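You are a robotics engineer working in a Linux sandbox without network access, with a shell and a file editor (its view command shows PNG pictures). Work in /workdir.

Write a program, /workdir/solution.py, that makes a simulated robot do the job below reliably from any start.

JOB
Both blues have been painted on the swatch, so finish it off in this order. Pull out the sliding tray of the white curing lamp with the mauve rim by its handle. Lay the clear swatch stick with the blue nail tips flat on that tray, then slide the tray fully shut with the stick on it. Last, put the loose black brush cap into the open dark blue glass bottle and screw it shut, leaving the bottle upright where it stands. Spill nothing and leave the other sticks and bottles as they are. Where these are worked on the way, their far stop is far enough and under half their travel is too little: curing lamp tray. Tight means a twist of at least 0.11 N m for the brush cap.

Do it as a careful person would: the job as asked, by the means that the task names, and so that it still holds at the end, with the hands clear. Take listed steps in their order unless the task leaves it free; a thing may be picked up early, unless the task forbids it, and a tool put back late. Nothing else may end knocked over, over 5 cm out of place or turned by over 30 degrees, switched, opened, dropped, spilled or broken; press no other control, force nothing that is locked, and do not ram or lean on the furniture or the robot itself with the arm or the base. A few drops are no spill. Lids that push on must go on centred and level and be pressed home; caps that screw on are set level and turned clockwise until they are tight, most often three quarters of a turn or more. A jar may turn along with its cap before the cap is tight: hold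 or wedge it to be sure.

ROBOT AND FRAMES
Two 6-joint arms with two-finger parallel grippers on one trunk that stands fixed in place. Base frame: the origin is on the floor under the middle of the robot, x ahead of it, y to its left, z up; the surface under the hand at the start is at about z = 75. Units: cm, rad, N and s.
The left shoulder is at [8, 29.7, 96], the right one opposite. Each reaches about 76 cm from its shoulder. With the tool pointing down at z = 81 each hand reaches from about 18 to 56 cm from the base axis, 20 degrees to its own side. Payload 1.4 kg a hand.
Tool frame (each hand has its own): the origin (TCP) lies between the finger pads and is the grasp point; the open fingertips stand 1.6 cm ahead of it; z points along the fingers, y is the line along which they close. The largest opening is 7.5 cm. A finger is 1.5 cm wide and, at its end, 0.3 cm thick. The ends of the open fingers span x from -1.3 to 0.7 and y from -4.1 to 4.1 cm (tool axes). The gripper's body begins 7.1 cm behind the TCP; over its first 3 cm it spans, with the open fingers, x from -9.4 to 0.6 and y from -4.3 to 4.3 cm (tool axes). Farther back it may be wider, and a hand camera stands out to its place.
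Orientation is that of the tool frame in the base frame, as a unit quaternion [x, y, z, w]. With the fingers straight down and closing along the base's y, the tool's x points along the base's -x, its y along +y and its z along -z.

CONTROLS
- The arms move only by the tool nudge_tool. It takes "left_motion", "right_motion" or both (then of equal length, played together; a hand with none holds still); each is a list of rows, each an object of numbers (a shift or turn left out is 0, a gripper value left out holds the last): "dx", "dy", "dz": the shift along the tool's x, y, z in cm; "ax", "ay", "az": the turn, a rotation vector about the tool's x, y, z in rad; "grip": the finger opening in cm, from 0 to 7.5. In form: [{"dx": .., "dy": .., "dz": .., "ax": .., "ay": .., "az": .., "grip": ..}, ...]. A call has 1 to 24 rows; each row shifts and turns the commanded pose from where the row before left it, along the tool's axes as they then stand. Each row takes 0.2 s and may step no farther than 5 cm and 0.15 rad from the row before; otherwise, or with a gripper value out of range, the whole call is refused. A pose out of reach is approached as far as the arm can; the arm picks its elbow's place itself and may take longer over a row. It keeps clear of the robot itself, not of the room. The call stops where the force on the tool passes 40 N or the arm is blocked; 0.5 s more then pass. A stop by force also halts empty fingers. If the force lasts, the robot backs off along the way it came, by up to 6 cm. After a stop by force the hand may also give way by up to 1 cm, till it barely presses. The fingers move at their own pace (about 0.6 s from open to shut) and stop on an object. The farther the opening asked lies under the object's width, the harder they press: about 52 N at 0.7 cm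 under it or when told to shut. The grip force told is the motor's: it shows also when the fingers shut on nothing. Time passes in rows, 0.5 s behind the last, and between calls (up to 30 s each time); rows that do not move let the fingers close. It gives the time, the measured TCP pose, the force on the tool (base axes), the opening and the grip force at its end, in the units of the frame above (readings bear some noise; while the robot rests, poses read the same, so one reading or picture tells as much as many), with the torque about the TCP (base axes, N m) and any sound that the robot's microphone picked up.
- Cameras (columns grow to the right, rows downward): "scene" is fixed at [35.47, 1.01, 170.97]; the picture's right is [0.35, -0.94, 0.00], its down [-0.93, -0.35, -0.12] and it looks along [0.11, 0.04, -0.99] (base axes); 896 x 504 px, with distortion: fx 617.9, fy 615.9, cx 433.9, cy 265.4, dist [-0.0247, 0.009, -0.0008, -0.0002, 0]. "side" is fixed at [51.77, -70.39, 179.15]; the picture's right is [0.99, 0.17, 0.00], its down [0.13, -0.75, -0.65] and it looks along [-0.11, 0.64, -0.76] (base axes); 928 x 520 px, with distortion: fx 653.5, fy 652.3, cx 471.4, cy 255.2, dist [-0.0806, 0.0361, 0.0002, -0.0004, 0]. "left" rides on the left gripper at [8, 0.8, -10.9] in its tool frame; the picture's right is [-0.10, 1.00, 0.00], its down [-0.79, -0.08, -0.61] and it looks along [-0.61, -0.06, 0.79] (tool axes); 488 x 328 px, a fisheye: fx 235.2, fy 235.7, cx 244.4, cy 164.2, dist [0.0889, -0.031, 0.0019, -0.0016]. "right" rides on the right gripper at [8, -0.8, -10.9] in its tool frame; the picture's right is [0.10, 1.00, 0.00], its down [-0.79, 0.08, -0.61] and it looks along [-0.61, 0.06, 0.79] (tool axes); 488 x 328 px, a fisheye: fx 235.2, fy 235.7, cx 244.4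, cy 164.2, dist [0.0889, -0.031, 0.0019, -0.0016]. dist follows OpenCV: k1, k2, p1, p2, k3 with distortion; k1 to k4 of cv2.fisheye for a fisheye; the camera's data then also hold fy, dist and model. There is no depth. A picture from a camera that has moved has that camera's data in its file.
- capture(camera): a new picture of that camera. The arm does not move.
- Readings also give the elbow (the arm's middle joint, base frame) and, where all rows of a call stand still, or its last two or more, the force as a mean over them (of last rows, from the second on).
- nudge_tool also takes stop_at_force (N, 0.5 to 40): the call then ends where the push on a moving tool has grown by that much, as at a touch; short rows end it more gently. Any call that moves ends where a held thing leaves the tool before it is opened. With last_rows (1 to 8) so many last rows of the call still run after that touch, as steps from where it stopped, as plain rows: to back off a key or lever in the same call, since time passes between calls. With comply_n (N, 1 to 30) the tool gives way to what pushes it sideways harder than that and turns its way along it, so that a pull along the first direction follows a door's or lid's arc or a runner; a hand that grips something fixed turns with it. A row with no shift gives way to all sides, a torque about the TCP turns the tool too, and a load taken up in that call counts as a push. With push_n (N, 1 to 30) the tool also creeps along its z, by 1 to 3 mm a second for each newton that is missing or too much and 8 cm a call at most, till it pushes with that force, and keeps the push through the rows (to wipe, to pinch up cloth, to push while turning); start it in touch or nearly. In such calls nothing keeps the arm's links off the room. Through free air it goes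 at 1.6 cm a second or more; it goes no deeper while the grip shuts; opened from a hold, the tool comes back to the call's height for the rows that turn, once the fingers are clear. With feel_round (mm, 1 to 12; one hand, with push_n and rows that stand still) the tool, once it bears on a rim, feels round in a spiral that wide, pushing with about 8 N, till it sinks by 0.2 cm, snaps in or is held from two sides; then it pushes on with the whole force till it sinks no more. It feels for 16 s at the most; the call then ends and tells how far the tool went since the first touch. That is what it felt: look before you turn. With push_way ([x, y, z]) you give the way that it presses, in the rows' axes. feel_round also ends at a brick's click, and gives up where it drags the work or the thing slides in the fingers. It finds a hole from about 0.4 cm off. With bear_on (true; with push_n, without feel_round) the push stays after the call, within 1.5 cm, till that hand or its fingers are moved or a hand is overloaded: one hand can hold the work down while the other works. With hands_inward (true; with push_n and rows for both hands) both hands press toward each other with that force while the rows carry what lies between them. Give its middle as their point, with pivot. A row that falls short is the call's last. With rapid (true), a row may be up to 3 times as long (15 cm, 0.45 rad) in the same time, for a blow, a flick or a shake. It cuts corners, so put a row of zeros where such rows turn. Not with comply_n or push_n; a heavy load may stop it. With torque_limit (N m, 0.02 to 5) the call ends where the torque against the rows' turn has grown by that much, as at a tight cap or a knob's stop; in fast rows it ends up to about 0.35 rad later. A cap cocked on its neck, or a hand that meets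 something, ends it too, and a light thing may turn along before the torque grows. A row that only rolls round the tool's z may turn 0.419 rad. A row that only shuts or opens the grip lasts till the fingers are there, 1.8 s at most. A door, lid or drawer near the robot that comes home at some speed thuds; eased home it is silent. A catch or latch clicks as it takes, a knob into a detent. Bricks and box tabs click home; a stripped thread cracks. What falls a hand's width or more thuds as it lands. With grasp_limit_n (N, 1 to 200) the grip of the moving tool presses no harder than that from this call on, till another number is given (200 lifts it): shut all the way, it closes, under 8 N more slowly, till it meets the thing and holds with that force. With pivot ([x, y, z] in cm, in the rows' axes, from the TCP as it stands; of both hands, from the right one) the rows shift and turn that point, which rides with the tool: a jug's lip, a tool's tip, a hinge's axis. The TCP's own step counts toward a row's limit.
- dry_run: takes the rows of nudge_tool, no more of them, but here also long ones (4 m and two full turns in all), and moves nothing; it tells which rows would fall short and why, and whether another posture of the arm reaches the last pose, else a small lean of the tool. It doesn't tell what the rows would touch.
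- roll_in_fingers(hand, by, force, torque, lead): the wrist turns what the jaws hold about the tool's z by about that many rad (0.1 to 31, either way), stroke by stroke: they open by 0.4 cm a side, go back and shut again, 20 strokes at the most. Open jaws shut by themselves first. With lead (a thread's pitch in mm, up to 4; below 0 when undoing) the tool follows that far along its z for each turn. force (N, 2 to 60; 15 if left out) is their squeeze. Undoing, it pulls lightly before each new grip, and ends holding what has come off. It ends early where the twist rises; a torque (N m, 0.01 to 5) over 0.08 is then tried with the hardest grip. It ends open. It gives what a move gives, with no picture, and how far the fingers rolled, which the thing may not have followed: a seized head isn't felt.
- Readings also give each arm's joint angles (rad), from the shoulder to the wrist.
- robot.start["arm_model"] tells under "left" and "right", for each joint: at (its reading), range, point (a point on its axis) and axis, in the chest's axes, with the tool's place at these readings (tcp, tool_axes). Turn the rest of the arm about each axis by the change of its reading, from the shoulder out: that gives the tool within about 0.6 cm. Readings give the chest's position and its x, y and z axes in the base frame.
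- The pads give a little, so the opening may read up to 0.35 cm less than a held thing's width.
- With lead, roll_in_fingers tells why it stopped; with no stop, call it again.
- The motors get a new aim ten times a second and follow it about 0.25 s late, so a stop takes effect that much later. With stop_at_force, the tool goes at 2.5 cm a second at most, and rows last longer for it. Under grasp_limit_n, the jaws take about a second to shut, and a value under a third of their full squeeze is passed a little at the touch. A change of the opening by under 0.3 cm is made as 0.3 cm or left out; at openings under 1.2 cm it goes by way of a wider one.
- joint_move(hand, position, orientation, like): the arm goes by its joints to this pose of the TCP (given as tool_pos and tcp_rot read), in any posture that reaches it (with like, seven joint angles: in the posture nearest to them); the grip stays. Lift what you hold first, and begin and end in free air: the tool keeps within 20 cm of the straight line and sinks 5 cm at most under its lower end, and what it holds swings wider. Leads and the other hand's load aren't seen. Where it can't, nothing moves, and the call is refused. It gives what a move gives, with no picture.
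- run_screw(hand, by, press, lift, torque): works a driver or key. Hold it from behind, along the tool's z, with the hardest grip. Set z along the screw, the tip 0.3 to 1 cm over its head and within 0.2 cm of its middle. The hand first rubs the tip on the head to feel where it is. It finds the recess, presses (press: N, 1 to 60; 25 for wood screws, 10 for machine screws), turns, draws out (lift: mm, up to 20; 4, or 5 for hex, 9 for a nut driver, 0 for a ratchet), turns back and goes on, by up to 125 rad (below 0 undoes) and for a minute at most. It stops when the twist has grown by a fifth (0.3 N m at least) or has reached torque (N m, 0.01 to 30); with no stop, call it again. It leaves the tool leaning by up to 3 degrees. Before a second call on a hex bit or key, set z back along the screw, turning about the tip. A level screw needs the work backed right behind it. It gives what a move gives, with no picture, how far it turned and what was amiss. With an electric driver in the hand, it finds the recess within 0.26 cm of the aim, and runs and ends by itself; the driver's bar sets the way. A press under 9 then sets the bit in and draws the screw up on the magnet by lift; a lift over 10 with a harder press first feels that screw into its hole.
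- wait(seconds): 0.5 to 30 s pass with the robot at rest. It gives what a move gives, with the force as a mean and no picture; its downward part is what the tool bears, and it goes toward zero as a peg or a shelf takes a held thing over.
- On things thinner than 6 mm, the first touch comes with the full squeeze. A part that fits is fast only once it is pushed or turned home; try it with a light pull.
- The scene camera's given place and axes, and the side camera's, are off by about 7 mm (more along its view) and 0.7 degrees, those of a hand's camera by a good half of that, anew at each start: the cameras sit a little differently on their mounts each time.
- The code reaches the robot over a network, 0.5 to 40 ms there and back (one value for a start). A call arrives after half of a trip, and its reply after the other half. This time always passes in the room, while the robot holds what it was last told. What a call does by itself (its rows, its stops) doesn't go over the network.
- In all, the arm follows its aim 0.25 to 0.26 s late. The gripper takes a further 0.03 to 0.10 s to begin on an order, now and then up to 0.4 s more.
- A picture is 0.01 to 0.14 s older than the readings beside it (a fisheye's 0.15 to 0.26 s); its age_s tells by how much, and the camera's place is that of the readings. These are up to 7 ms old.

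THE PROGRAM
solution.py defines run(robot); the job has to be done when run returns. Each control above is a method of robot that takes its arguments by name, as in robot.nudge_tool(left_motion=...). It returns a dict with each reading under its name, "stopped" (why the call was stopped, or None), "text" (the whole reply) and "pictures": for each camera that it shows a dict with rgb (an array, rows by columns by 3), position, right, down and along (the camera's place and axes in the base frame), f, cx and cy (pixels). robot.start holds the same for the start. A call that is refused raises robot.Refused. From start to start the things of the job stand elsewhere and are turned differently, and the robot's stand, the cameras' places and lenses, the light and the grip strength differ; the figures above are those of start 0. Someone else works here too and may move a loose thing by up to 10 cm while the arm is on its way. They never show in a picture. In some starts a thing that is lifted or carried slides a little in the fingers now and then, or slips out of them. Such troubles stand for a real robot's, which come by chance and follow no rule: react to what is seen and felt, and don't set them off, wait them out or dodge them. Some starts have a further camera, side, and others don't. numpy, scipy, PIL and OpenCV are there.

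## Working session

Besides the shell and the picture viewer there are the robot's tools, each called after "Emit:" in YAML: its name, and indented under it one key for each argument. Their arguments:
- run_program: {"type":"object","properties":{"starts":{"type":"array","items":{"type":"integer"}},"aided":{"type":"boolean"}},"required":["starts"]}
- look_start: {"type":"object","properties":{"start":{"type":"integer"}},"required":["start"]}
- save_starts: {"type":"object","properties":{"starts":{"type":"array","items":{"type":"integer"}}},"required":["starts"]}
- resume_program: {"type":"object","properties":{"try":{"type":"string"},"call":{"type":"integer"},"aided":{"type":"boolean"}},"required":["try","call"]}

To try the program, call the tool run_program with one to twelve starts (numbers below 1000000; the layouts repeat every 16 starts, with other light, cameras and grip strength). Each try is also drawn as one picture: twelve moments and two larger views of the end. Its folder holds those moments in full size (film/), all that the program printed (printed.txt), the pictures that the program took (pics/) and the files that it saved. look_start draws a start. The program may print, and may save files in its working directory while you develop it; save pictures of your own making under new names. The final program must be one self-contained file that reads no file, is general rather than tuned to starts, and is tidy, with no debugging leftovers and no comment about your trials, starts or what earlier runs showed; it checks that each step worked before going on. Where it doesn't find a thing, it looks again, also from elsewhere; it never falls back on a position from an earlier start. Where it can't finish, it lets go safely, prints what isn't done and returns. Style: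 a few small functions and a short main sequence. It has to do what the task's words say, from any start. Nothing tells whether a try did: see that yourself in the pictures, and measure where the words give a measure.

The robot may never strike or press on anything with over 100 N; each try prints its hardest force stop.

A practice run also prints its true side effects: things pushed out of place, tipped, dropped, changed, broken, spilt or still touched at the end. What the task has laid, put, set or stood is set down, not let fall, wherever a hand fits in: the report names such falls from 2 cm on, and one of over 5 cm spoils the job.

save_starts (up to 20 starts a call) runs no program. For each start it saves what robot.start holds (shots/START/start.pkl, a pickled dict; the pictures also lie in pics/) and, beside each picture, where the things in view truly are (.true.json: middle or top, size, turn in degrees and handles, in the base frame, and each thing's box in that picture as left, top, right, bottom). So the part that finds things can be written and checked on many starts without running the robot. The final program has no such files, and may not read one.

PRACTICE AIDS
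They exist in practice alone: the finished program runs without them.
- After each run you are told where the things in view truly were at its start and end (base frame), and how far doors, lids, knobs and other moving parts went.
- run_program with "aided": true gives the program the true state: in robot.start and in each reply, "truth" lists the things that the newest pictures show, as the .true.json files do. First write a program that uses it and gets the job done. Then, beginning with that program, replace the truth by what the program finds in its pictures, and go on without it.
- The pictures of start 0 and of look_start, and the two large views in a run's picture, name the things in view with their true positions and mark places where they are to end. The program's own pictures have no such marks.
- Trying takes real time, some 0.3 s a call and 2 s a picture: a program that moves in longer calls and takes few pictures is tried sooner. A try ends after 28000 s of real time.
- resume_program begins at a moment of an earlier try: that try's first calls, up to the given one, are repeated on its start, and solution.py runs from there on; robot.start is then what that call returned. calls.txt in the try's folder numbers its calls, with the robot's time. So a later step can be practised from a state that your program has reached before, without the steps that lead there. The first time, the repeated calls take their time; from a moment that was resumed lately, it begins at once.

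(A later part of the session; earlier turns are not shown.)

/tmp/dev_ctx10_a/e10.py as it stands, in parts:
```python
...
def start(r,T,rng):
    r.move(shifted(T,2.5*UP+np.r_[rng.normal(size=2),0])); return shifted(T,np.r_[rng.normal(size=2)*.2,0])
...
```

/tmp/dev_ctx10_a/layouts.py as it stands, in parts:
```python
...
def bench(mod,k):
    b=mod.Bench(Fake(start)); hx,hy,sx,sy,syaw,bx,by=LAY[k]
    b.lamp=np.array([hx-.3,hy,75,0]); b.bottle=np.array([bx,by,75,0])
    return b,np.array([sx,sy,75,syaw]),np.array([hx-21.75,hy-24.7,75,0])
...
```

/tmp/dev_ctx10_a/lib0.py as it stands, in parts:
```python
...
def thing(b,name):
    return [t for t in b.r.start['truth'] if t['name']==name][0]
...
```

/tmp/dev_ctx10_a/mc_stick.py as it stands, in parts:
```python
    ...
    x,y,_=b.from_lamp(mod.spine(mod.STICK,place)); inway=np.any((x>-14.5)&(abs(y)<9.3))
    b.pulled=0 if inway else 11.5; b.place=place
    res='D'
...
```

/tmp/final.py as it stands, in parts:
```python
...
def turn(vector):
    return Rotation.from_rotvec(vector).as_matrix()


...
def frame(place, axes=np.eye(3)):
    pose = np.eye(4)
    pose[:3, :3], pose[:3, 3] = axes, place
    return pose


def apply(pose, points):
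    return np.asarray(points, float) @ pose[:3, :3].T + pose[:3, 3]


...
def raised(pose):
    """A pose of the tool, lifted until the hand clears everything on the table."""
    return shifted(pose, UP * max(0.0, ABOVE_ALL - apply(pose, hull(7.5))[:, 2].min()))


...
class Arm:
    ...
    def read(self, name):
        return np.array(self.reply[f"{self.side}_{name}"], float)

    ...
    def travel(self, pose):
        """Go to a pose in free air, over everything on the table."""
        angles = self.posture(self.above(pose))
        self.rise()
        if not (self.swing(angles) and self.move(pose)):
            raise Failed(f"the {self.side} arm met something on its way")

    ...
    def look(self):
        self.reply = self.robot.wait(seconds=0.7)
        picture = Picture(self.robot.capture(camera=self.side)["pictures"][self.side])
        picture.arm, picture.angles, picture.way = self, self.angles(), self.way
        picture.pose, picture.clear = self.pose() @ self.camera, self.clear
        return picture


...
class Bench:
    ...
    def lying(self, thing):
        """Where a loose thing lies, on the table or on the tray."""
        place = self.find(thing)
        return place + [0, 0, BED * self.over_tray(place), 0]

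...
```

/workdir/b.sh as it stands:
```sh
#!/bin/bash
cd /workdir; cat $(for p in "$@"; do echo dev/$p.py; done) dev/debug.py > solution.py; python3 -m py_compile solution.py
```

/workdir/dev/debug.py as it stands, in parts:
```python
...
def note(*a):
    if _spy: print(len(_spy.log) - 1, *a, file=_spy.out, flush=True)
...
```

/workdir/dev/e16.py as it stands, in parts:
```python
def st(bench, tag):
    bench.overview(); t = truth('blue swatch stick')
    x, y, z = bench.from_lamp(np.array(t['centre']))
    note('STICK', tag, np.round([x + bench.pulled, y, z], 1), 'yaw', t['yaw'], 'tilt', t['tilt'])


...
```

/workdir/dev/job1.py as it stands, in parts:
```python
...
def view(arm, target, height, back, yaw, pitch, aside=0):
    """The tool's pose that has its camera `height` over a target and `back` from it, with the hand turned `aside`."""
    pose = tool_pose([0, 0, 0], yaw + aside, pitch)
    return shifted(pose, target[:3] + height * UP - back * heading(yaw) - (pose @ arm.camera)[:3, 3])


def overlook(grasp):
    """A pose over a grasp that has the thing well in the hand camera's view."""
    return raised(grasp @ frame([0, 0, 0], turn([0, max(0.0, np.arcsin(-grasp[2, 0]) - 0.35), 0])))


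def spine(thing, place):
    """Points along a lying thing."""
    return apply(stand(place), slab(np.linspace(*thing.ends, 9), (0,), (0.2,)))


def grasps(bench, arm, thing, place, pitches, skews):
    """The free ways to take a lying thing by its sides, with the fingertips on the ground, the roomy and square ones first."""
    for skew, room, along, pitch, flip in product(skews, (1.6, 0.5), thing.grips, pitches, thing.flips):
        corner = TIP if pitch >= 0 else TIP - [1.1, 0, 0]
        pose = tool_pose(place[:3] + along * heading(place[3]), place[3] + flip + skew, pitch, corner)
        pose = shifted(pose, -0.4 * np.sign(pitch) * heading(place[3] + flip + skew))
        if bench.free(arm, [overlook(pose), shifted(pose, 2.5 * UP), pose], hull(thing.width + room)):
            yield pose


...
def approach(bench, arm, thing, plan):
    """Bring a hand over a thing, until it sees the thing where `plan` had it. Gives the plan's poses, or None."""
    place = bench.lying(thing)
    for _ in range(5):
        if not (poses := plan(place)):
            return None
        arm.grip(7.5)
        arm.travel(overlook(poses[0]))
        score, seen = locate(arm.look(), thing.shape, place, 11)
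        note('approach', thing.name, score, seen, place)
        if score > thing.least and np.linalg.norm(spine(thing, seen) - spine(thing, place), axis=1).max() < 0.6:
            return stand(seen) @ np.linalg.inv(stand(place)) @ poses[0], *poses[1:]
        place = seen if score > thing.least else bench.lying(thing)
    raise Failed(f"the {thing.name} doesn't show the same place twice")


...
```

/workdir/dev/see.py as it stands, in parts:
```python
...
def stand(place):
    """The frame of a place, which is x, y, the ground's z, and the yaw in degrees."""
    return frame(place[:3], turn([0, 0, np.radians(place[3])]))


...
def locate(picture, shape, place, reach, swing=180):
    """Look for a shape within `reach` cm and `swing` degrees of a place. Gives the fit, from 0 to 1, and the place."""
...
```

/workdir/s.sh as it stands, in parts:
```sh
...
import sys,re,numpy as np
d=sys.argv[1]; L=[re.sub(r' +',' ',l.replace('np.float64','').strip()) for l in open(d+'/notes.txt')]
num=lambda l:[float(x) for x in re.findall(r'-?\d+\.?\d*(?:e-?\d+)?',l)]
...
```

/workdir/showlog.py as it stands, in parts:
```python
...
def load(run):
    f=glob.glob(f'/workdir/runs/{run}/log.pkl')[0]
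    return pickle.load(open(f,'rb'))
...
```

```bash
cd /workdir; ./s.sh 041 | cut -c1-520; grep "approach\|find sw\|took\|FAILED" runs/041_start200/notes.txt | grep -v None | sed 's/np.float64//g; s/\([0-9]\.[0-9][0-9]\)[0-9]*/\1/g; s/  */ /g; s/swatch stick//; s/array//' | cut -c1-110 | head -20; ls runs/041_start200/pics | sed -n 15,40p | tr '\n' ' '
```

```text
041_start200 L8 |0 |48 p-0.17 tray 12.5 lamp 56.6 F6.6/2.6 p12.27 took0.91 219FAILED load_lamp the swatch stick doesn't show the same place twice p12.31 293FAILED load_lamp the swatch stick doesn't show the same place twice p12.35 367FAILED load_lamp the swatch stick doesn't show the same place twice p12.35 441FAILED load_lamp the swatch stick doesn't show the same place twice end cap [36.7, -15.2, 75.9] 77.1 91 -90.0 bottle [32.8, -10.2, 77.6] 0 -151.0
041_start201 L9 |0 |48 p-0.34 tray 11.9 lamp 56.2 F7.0/3.4 p11.51 took1.02 took0.96 bed0.82 p11.50 256 thud tray -0.0 lamp 56.2 F-8.6/4.9 p-0.21 |280 took1.78 took1.72 m m d5.1 |440 0.06 0.05 0.08 0.08 0.06 0.08 0.07 0.07 0.06 0.25 0.33 end cap [36.0, -10.1, 79.2] 82.7 0 -2.0 bottle [36.0, -10.1, 77.6] 0 -7.0
041_start202 L10 |0 |48 took0.88 p-0.13 tray 11.9 lamp 61.5 F8.0/2.8 p11.65 took0.99 bed0.88 p11.69 250 thud tray -0.0 lamp 62.0 F-9.6/4.7 p-0.13 |276 took1.75 m m d0.7 d0.6 d4.8 |381 0.03 0.07 0.07 0.06 0.08 0.09 0.05 0.07 0.22 0.32 end cap [39.1, -9.4, 79.2] 82.7 0 1.0 bottle [39.1, -9.4, 77.6] 0 -125.0
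041_start203 L11 |0 |48 took1.03 p-0.04 tray 12.1 lamp 56.5 F5.6/3.3 p11.94 took0.97 bed0.87 p11.98 252 thud tray -0.0 lamp 56.8 F-7.2/4.7 p-0.09 |286 took1.77 took1.70 m m d0.6 d0.6 d4.8 |421 0.06 0.04 0.08 0.07 0.10 0.09 0.07 0.07 0.07 0.25 0.30 end cap [31.2, -24.6, 79.2] 82.7 0 -12.0 bottle [31.2, -24.6, 77.6] 0 -97.0
041_start204 L12 |0 |48 took0.96 p-0.38 tray 11.8 lamp 60.9 F8.7/1.9 p11.40 took1.02 bed0.84 p11.39 tray -0.0 lamp 61.4 F-10.7/5.3 p-0.17 |278 took1.74 m m d4.0 d0.5 d0.5 m m d4.5 |449 0.03 0.07 0.07 0.06 0.06 0.07 0.06 0.07 0.03 0.23 0.25 end cap [36.1, -3.5, 79.2] 82.7 0 3.0 bottle [36.1, -3.5, 77.6] 0 -77.0
041_start205 L13 |0 |48 took1.01 p-0.25 tray 12.5 lamp 61.6 F6.8/3.3 p12.19 took0.96 STOP183:left tool bed0.84 took1.01 bed0.83 p12.15 286 thud tray -0.0 lamp 61.7 F-9.2/4.5 p-0.17 |312 took1.78 took1.68 m m d0.7 d0.7 d3.0 m d4.1 d0.6 d0.7 m m d4.7 |574 0.03 0.08 0.08 0.07 0.06 0.07 0.07 0.07 0.20 0.28 0.33 end cap [37.4, -17.2, 79.2] 82.7 0 3.0 bottle [37.4, -17.2, 77.6] 0 55.0
041_start206 L14 |0 |48 p-0.29 tray 12.3 lamp 61.6 F7.0/3.3 p11.86 took1.06 took0.96 bed0.82 p12.02 254 thud tray -0.0 lamp 61.8 F-8.4/4.7 p-0.13 |279 took1.73 m m d0.6 d0.7 d0.8 m d0.7 d0.7 d4.9 |432 0.03 0.08 0.08 0.09 0.09 0.07 0.08 0.07 0.20 0.38 end cap [41.4, -3.2, 79.2] 82.7 0 1.0 bottle [41.4, -3.2, 77.6] 0 22.0
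041_start207 L15 |0 |48 took0.95 took1.02 p-0.21 tray 12.3 lamp 56.6 F5.4/3.6 p12.02 took0.97 bed0.81 p12.05 283 thud tray -0.0 lamp 56.8 F-7.3/4.8 p-0.33 |308 took1.77 took1.74 m m d0.7 d0.6 d0.5 m d0.6 d0.5 d4.7 |457 0.06 0.07 0.09 0.07 0.08 0.05 0.07 0.06 0.10 0.07 0.19 0.37 0.39 end cap [42.5, -20.4, 79.2] 82.7 0 -11.0 bottle [42.5, -20.4, 77.6] 0 -92.0
53 find  (0.87, ([ 25.58, 4.67, 75. , -40.5 ]))
135 find  (0.87, ([ 25.58, 4.67, 75. , -40.5 ]))
140 find  (0.87, ([ 25.58, 4.67, 75. , -40.5 ]))
145 approach  0.88 [ 25.54 4.58 75. -41. ] [ 25.58 4.67 75. -40.5 ]
154 took 0.91 1.5 [ 0.02 -0.11 0.01]
164 find  (0.87, ([ 25. , -1.84, 75. , -41.5 ]))
169 find  (0.87, ([ 25. , -1.84, 75. , -41.5 ]))
174 approach  0.18 [ 28. -4.84 75. -221.5 ] [ 25. -1.84 75. -41.5 ]
179 find  (0.87, ([ 25. , -1.88, 75. , -41.5 ]))
184 approach  0.17 [ 28. -4.88 75. -221.5 ] [ 25. -1.88 75. -41.5 ]
189 find  (0.87, ([ 25. , -1.88, 75. , -41.5 ]))
194 approach  0.19 [ 28. -4.88 75. -221.5 ] [ 25. -1.88 75. -41.5 ]
199 find  (0.87, ([ 25. , -1.88, 75. , -41.5 ]))
204 approach  0.19 [ 25. -2.38 75. -41.5 ] [ 25. -1.88 75. -41.5 ]
209 find  (0.87, ([ 25. , -1.88, 75. , -41.5 ]))
214 approach  0.20 [ 28. -4.88 75. -221.5 ] [ 25. -1.88 75. -41.5 ]
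219 find  (0.87, ([ 25. , -1.84, 75. , -41.5 ]))
219 FAILED load_lamp the  doesn't show the same place twice
225 find  (0.87, ([ 25. , -1.84, 75. , -41.5 ]))
238 find  (0.87, ([ 25. , -1.88, 75. , -41.5 ]))
017_right.json 017_right.png 021_right.json 021_right.png 025_right.json 025_right.png 029_right.json 029_right.png 038_left.json 038_left.png 042_left.json 042_left.png 046_left.json 046_left.png 050_left.json 050_left.png 055_left.json 055_left.png 059_left.json 059_left.png 067_scene.json 067_scene.png 071_left.json 071_left.png 076_left.json 076_left.png 
```

```bash
cd /workdir && cat showlog.py geo.py | head -70; cat > /tmp/a.py <<'E'
import sys; sys.path.insert(0,'/workdir')
from dev.layouts import *
import cv2
log=load('041_start200')
ims=[]
for i in (145,174):
    n,k,r=log[i]; p=r['pictures']['left']; ims.append(cv2.resize(p['rgb'],None,fx=1.6,fy=1.6)); print(i,yp(r['kept']['tool']),r['kept']['tool'][:3,3],r['kept']['pose'][:3,3])
cv2.imwrite('/tmp/v.png',np.hstack(ims)[...,::-1])
E
python3 /tmp/a.py
```

```text
import sys,pickle,glob
from geo import *
def load(run):
    f=glob.glob(f'/workdir/runs/{run}/log.pkl')[0]
    return pickle.load(open(f,'rb'))
def pics(log,cams=('left','right')):
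    return [(i,c,p) for i,(n,k,r) in enumerate(log) if n=='capture' for c,p in r['pictures'].items() if c in cams]
def label(im,t):
    im=im.copy(); cv2.putText(im,str(t),(5,20),0,.6,(255,255,0),2); return im
if __name__=='__main__':
    log=load(sys.argv[1]); cams=sys.argv[2].split(','); sc=float(sys.argv[3]); n=int(sys.argv[4])
    P=pics(log,cams)
    if len(sys.argv)>5: P=eval('P['+sys.argv[5]+']')
    sz=P[0][2]['rgb'].shape
    save('/tmp/a.png',grid([label(cv2.resize(p['rgb'],(int(sz[1]*sc),int(sz[0]*sc)),interpolation=cv2.INTER_CUBIC),f'{i} {c}') for i,c,p in P],n))
import numpy as np,cv2
def project(pic,P):
    P=np.atleast_2d(np.asarray(P,float))
    R=np.array([pic['right'],pic['down'],pic['along']])
    c=(P-pic['position'])@R.T
    x,y=c[:,0]/c[:,2],c[:,1]/c[:,2]
    d=pic['dist']
    if pic['model']=='fisheye':
        r=np.hypot(c[:,0],c[:,1])+1e-12; th=np.arctan2(r,c[:,2]); t2=th*th
        td=th*(1+d[0]*t2+d[1]*t2**2+d[2]*t2**3+d[3]*t2**4)
        x,y=c[:,0]/r*td,c[:,1]/r*td
    else:
        r2=x*x+y*y; k=1+d[0]*r2+d[1]*r2**2+d[4]*r2**3
        x,y=x*k+2*d[2]*x*y+d[3]*(r2+2*x*x), y*k+d[2]*(r2+2*y*y)+2*d[3]*x*y
    return np.stack([pic['f']*x+pic['cx'],pic['fy']*y+pic['cy']],1)
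def crop(pic,P,h,scale):
    u,v=project(pic,P)[0]
    M=np.array([[scale,0,h*scale-u*scale],[0,scale,h*scale-v*scale]])
    return cv2.warpAffine(pic['rgb'],M,(int(2*h*scale),int(2*h*scale)),flags=cv2.INTER_CUBIC)
def gamma(im,g=0.6): return (255*(im/255.)**g).astype(np.uint8)
def grid(ims,n):
    ims=list(ims)
    while len(ims)%n: ims.append(np.zeros_like(ims[0]))
    return np.vstack([np.hstack(ims[i:i+n]) for i in range(0,len(ims),n)])
def save(f,im): cv2.imwrite(f,np.ascontiguousarray(im[...,::-1]))
def ortho(pic,x0,x1,y0,y1,res,z=75.05):
    xs=np.arange(x1,x0,-res); ys=np.arange(y1,y0,-res)
    X,Y=np.meshgrid(xs,ys,indexing='ij'); P=np.stack([X,Y,np.full_like(X,z)],-1).reshape(-1,3)
    uv=project(pic,P).reshape(len(xs),len(ys),2).astype(np.float32)
    return cv2.remap(pic['rgb'],uv[...,0],uv[...,1],cv2.INTER_CUBIC)
def rays(pic,uv):
    uv=np.asarray(uv,np.float64).reshape(-1,1,2); K=np.array([[pic['f'],0,pic['cx']],[0,pic['fy'],pic['cy']],[0,0,1]]); d=np.array(pic['dist'],float)
    if pic['model']=='fisheye':
        xy=(uv[:,0]-K[:2,2])/np.diag(K)[:2]; td=np.linalg.norm(xy,axis=1)+1e-9
        T=np.linspace(0,1.5,600); D=T*(1+d[0]*T**2+d[1]*T**4+d[2]*T**6+d[3]*T**8); D=np.maximum.accumulate(D)
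        th=np.interp(td,D,T); c=np.c_[xy/td[:,None]*np.sin(th)[:,None],np.cos(th)]
    else:
        c=np.c_[cv2.undistortPoints(uv,K,d)[:,0],np.ones(len(uv))]; c/=np.linalg.norm(c,axis=1)[:,None]
    return c@np.array([pic['right'],pic['down'],pic['along']])
def hit(pic,uv,z):
    r=rays(pic,uv); t=(z-pic['position'][2])/np.minimum(r[:,2],-1e-3)
    return pic['position']+r*t[:,None]
145 -40/-11 [29.59  1.26 88.  ] [ 25.88   5.69 100.72]
174 -61/20 [29.01 -5.15 88.29] [24.38  5.34 96.27]
```

View /tmp/v.png

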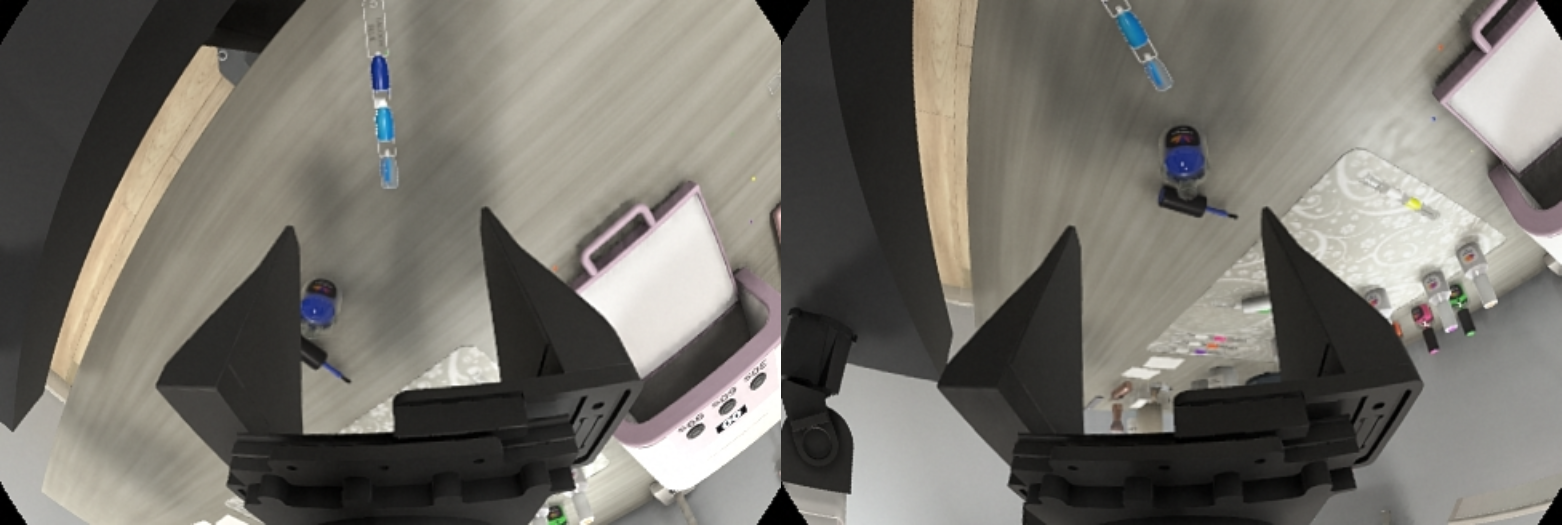

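```bash
cd /workdir && python3 - <<'E'
import pickle,glob,numpy as np
np.set_printoptions(precision=2,suppress=True,linewidth=170)
from scipy.spatial.transform import Rotation as R
rows=[]
for f in sorted(glob.glob('shots/*/start.pkl')):
    s=pickle.load(open(f,'rb')); p=s['pictures']['left']; sc=s['pictures']['scene']
    T=R.from_quat(s['left_tcp_rot']).as_matrix()
    rows.append([*p['rgb'].shape[:2],p['f'],p['cy'],*(T.T@(np.array(p['position'])-s['left_tool_pos'])),*(T.T@p['along']),*sc['rgb'].shape[:2],sc['f'],*sc['position'],*sc['along']])
rows=np.array(rows); print(len(rows)); print(rows.min(0)); print(rows.max(0))
E
python3 - <<'E'
p='/workdir/dev/job1.py'; s=open(p).read()
s=s.replace('''def overlook(grasp):
    """A pose over a grasp that has the thing well in the hand camera's view."""
    return raised(grasp @ frame([0, 0, 0], turn([0, max(0.0, np.arcsin(-grasp[2, 0]) - 0.35), 0])))
''','''def overlook(arm, grasp, place):
    """A pose over a grasp, tilted back until the hand's camera has the thing's place well in view."""
    for tilt in np.arange(0, 0.9, 0.06):
        pose = raised(grasp @ frame([0, 0, 0], turn([0, tilt, 0])))
        _, down, ahead = apply(np.linalg.inv(pose @ arm.camera), place[:3])
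        if down > -0.54 * ahead:
            break
    return pose
''')
s=s.replace("[overlook(pose), shifted","[overlook(arm, pose, place), shifted")
s=s.replace('''        arm.travel(overlook(poses[0]))
        score, seen = locate(arm.look(), thing.shape, place, 11)
        note('approach', thing.name, score, seen, place)
        if score > thing.least and np.linalg.norm(spine(thing, seen) - spine(thing, place), axis=1).max() < 0.6:
            return stand(seen) @ np.linalg.inv(stand(place)) @ poses[0], *poses[1:]
        place = seen if score > thing.least else bench.lying(thing)
''','''        arm.travel(above := overlook(arm, poses[0], place))
        score, seen = locate(arm.look(), thing.shape, place, 11)
        note('approach', thing.name, score, seen, place)
        if score < thing.least:
            seen = bench.lying(thing)
            arm.travel(above)
        if np.linalg.norm(spine(thing, seen) - spine(thing, place), axis=1).max() < 0.6:
            return stand(seen) @ np.linalg.inv(stand(place)) @ poses[0], *poses[1:]
        place = seen
''')
s=s.replace("Bring a hand over a thing, until it sees the thing where `plan` had it.","Bring a hand over a thing, until a new look shows the thing where `plan` had it.")
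open(p,'w').write(s)
E
cat dev/mc_cap.py
```

```text
36
[328.   488.   235.2  164.2    7.97   0.74 -11.01  -0.61  -0.06   0.79 504.   896.   489.2    0.84 -60.45 147.07  -0.37  -0.49  -1.  ]
[328.   488.   235.2  164.2    8.08   0.83 -10.92  -0.61  -0.06   0.79 504.   896.   683.7   72.54  48.18 211.87   0.36   0.66  -0.69]
import sys,re; sys.path.insert(0,'/workdir')
from dev.layouts import *
from itertools import product
mod=module('core','calib','see','bench','job1','job2'); UP=mod.UP
class Got(Exception): pass
def fake_approach(b,arm,thing,plan):
    P=plan(b.place)
    if P: raise Got(yp(P[0]))
mod.approach=fake_approach
rng=np.random.default_rng(int(sys.argv[1]))
for k in range(int(sys.argv[1]),16,2):
  out=[]
  for rep in range(int(sys.argv[2])):
    b,_,place=bench(mod,k)
    for a in b.arms: a.assume(rng.normal(size=15)*a.SPREAD*.7)
    tag=''; place=place+np.r_[rng.normal(size=2)*.25,0,0]
    if rep<4: pass
    elif rep%2:
        while True:
            p=place+np.r_[rng.uniform(3,10)*mod.heading(rng.uniform(0,360)),rng.normal()*25]
            if p[0]>22 and b.clear(mod.spine(mod.CAP,p)): break
        place=p; tag='cap(%.0f,%.0f,%.0f)'%tuple(p[[0,1,3]])
    elif rep:
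        B=b.bottle.copy()
        while True:
            b.bottle=B+np.r_[rng.uniform(3,10)*mod.heading(rng.uniform(0,360)),0]
            if b.bottle[0]>22 and b.clear(mod.spine(mod.CAP,place)): break
        tag='bot(%.0f,%.0f)'%tuple(b.bottle[:2])
    t0=time.time(); res='D'
    if mod.cap_plan(b,place) is None:
        b.place=place
        try: mod.shift_cap(b)
        except Got as e: res=str(e)
        except mod.Failed: res='FAIL'
    try: y=mod.working_yaw(b); res+='' if y==-75 else 'y%d'%y
    except mod.Failed: res+=' NOYAW'
    out.append(tag*('FAIL' in res or 'NOY' in res)+res+('(%.0fs)'%(time.time()-t0))*(time.time()-t0>4))
  print(k,' '.join(out),flush=True)
```

```bash
cd /workdir && sed -i 's/    b.pulled=0 if inway else 11.5; b.place=place/    b.pulled=0 if inway else 11.5; b.place=place; b.find=lambda *a:place; mod.open_tray=lambda b:None; mod.move_tray=lambda b,*a:setattr(b,"pulled",0)/' dev/mc_stick.py && (time python3 dev/mc_stick.py 0 22 6) > /tmp/o1 2>&1 & (cd /workdir; sleep 1; time python3 dev/mc_stick.py 1 22 6) > /tmp/o2 2>&1; wait; cat /tmp/o1 /tmp/o2; cd /workdir; (python3 dev/mc_cap.py 0 12) > /tmp/o1 2>&1 & (python3 dev/mc_cap.py 1 12) > /tmp/o2 2>&1; wait; cat /tmp/o1 /tmp/o2; python3 dev/mc_drop.py 3 150
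```

```text
0 l29/20* l29/20* l29/20* l29/20* l29/20* l29/20* l-126/20* l18/20* l22/20* l-9/20 l32/20* D l-8/20* l8/20* l29/20* l36/20* l24/20 l29/20* D l4/20* l43/20* D
2 l-165/-10 l15/-10 l15/-10 l15/-10 l-165/-10 l15/-10 D l-1/-10 D l-153/-10 l12/20* l-0/-22 D l-18/20 l37/-22 l-5/20 D D D l4/20 l6/-10 l-15/-10
4 l-31/13 l-31/13 l-31/13 l-31/13 l-31/13 l-31/20 l-20/-10 l36/20 l-44/-10 l-8/-10 D l-22/-10 D l-53/20 D l-28/-10 l-29/-10 D D l-33/-10 l-18/20 l-21/-22
6 l13/13 l13/20 l13/20 l13/20 l13/20 l13/20 D l7/-10 l-3/-10 D D l-0/-10 D l30/20* D D D D l23/-10 l-2/-10 D l-35/-10
8 l-41/-10 l-41/-10 l-61/-10 l-41/-22 l-41/-10 l-41/-10 D D l-19/20 l-11/-10 l4/-22 l-73/20 l-37/-22 l-79/-10 l-3/-10 l-77/-10 l-36/20 l-1/-22 l-41/-10 l-39/-10 l-12/-22 l7/-22
10 l-5/20* l-5/20* l-5/20* l-5/20* l-5/20* l-5/20* l3/20* l-6/20* l-35/35* l-14/20* l22/20* l-23/20* l10/20* l19/20* l-24/20* l21/20* l27/20* l-18/20* l-41/20* D l6/20* l-51/20*
12 l-76/20* l-76/20* l-76/20* l-76/20* l-76/20* l-76/20* D D l-71/20* l-52/20* l-102/20* l-47/20* D l-31/20* l-54/20* D D D l-86/20* D D D
14 l-55/-10 l-55/-10 l-55/-10 l-55/-10 l-55/-10 l-55/-10 D D D l-39/-10 l-8/-33 D l-7/-10 l-27/-22 l-35/20 l-23/-33 l-51/-10 l-44/-10 D l20/-22 l-50/-22 D

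real	0m11.991s
user	0m12.010s
sys	0m0.134s
1 D D D D D D D D D D D D D D D l-77/-22 D D l-146/20 D D D
3 D D D D D D D D l-18/-10 D l-18/13 D D D l4/-10 l-22/-10 D D l6/-10 D l-21/-10 D
5 D D D D D D D D D D l-71/-22 D D D D l-53/-22 D D D D D D
7 D D D D D D D l-57/20 D D D D D D D D D D D D D l-73/20*
9 l34/-33 l34/-33 l34/-33 l34/-33 l34/-33 l34/-33 l-135/20 D l18/-33 D D D l26/-10 D l29/-22 l-136/20 l-9/-10 l17/-33 l23/-33 l-140/20 D l-7/-33
11 l16/20* l16/20* l16/20* l16/20* l16/20* l16/20* l-5/-10 D l14/20* D l11/-10 l33/20* l19/-10 l-0/20* D l33/20* l-21/20* D l-25/20* D D D
13 l-59/20* l-59/20* l-59/20* D l-59/20* l-59/20* D l-79/20* D l-36/20* l-35/20* D D l78/20* D D D l-43/20* D D l-85/20* D
15 l-28/20* l-28/20* l-28/20* l-28/20* l-28/20* l-28/20* D D l-18/20* D l-14/20* l-81/20* l-61/20* D l-42/20* l-12/13 D l-37/20* D D D l-23/20*

real	0m7.266s
user	0m7.028s
sys	0m0.132s
0 D D D D Dy-90 D D D D D bot(53,5)D NOYAW D
2 D D D D bot(39,-13)FAIL -29/20 Dy-90 D D -10/-10 D D
4 Dy-90 D D D Dy-90 D D D bot(27,-0)D NOYAW -44/20 D D
6 D D D D Dy-60 D -20/20 -8/20 D -28/13 Dy-90 D
8 -0/-10y-90 -0/-10y-90 -0/-10y-90 -0/-10y-90 -0/13 -47/20y-90 -0/-10 Dy-90 -0/13y-90 21/-10y-90 -0/13 -34/-10y-90
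10 D D D D D D -0/20 D D D D D
12 D D D D D D D D D D Dy-60 D
14 D D D D -0/-10 1/13 D 34/13 D 22/13 D D
1 Dy-90 Dy-90 Dy-90 Dy-90 Dy-90 Dy-90 D Dy-90 D Dy-90 Dy-90 Dy-90
3 D D D D Dy-90 D D 12/20 -0/13 D Dy-90 cap(38,-14,-1)FAIL
5 Dy-90 Dy-90 Dy-90 Dy-90 Dy-90 Dy-90 D -13/20y-90 D Dy-90 Dy-90 Dy-90
7 D D -0/20 D D -21/20 D D D 18/20 D -0/20
9 -0/13 -0/20 -0/13 -0/13 -0/20 -39/20 -0/13y-90 -37/-10 -0/13 -21/13 -0/13y-90 cap(28,-16,-8)FAIL
11 -0/13y-90 -0/13y-90 -0/13y-90 -0/13y-90 -0/13y-105 2/20y-90 -0/13 21/-10y-90 bot(39,-23)FAIL 19/-10y-90 -0/13y-90 -17/20y-90
13 -0/13 20/13 -0/-10 -0/13 D D D -27/20 Dy-90 D D D
15 -0/13y-90 -0/13y-90 -0/13y-90 -0/20y-90 bot(50,-27)-0/13 NOYAW 37/13y-90 -0/20 42/13y-90 -0/13y-90 -32/13y-90 bot(50,-23)-0/13 NOYAW Dy-90
{('onbed', True): 16, ('direct', True): 54, ('direct', False): 80}
```

```bash
cd /workdir; ./b.sh core calib see bench job1 job2 main
```

```text
(no output)
```

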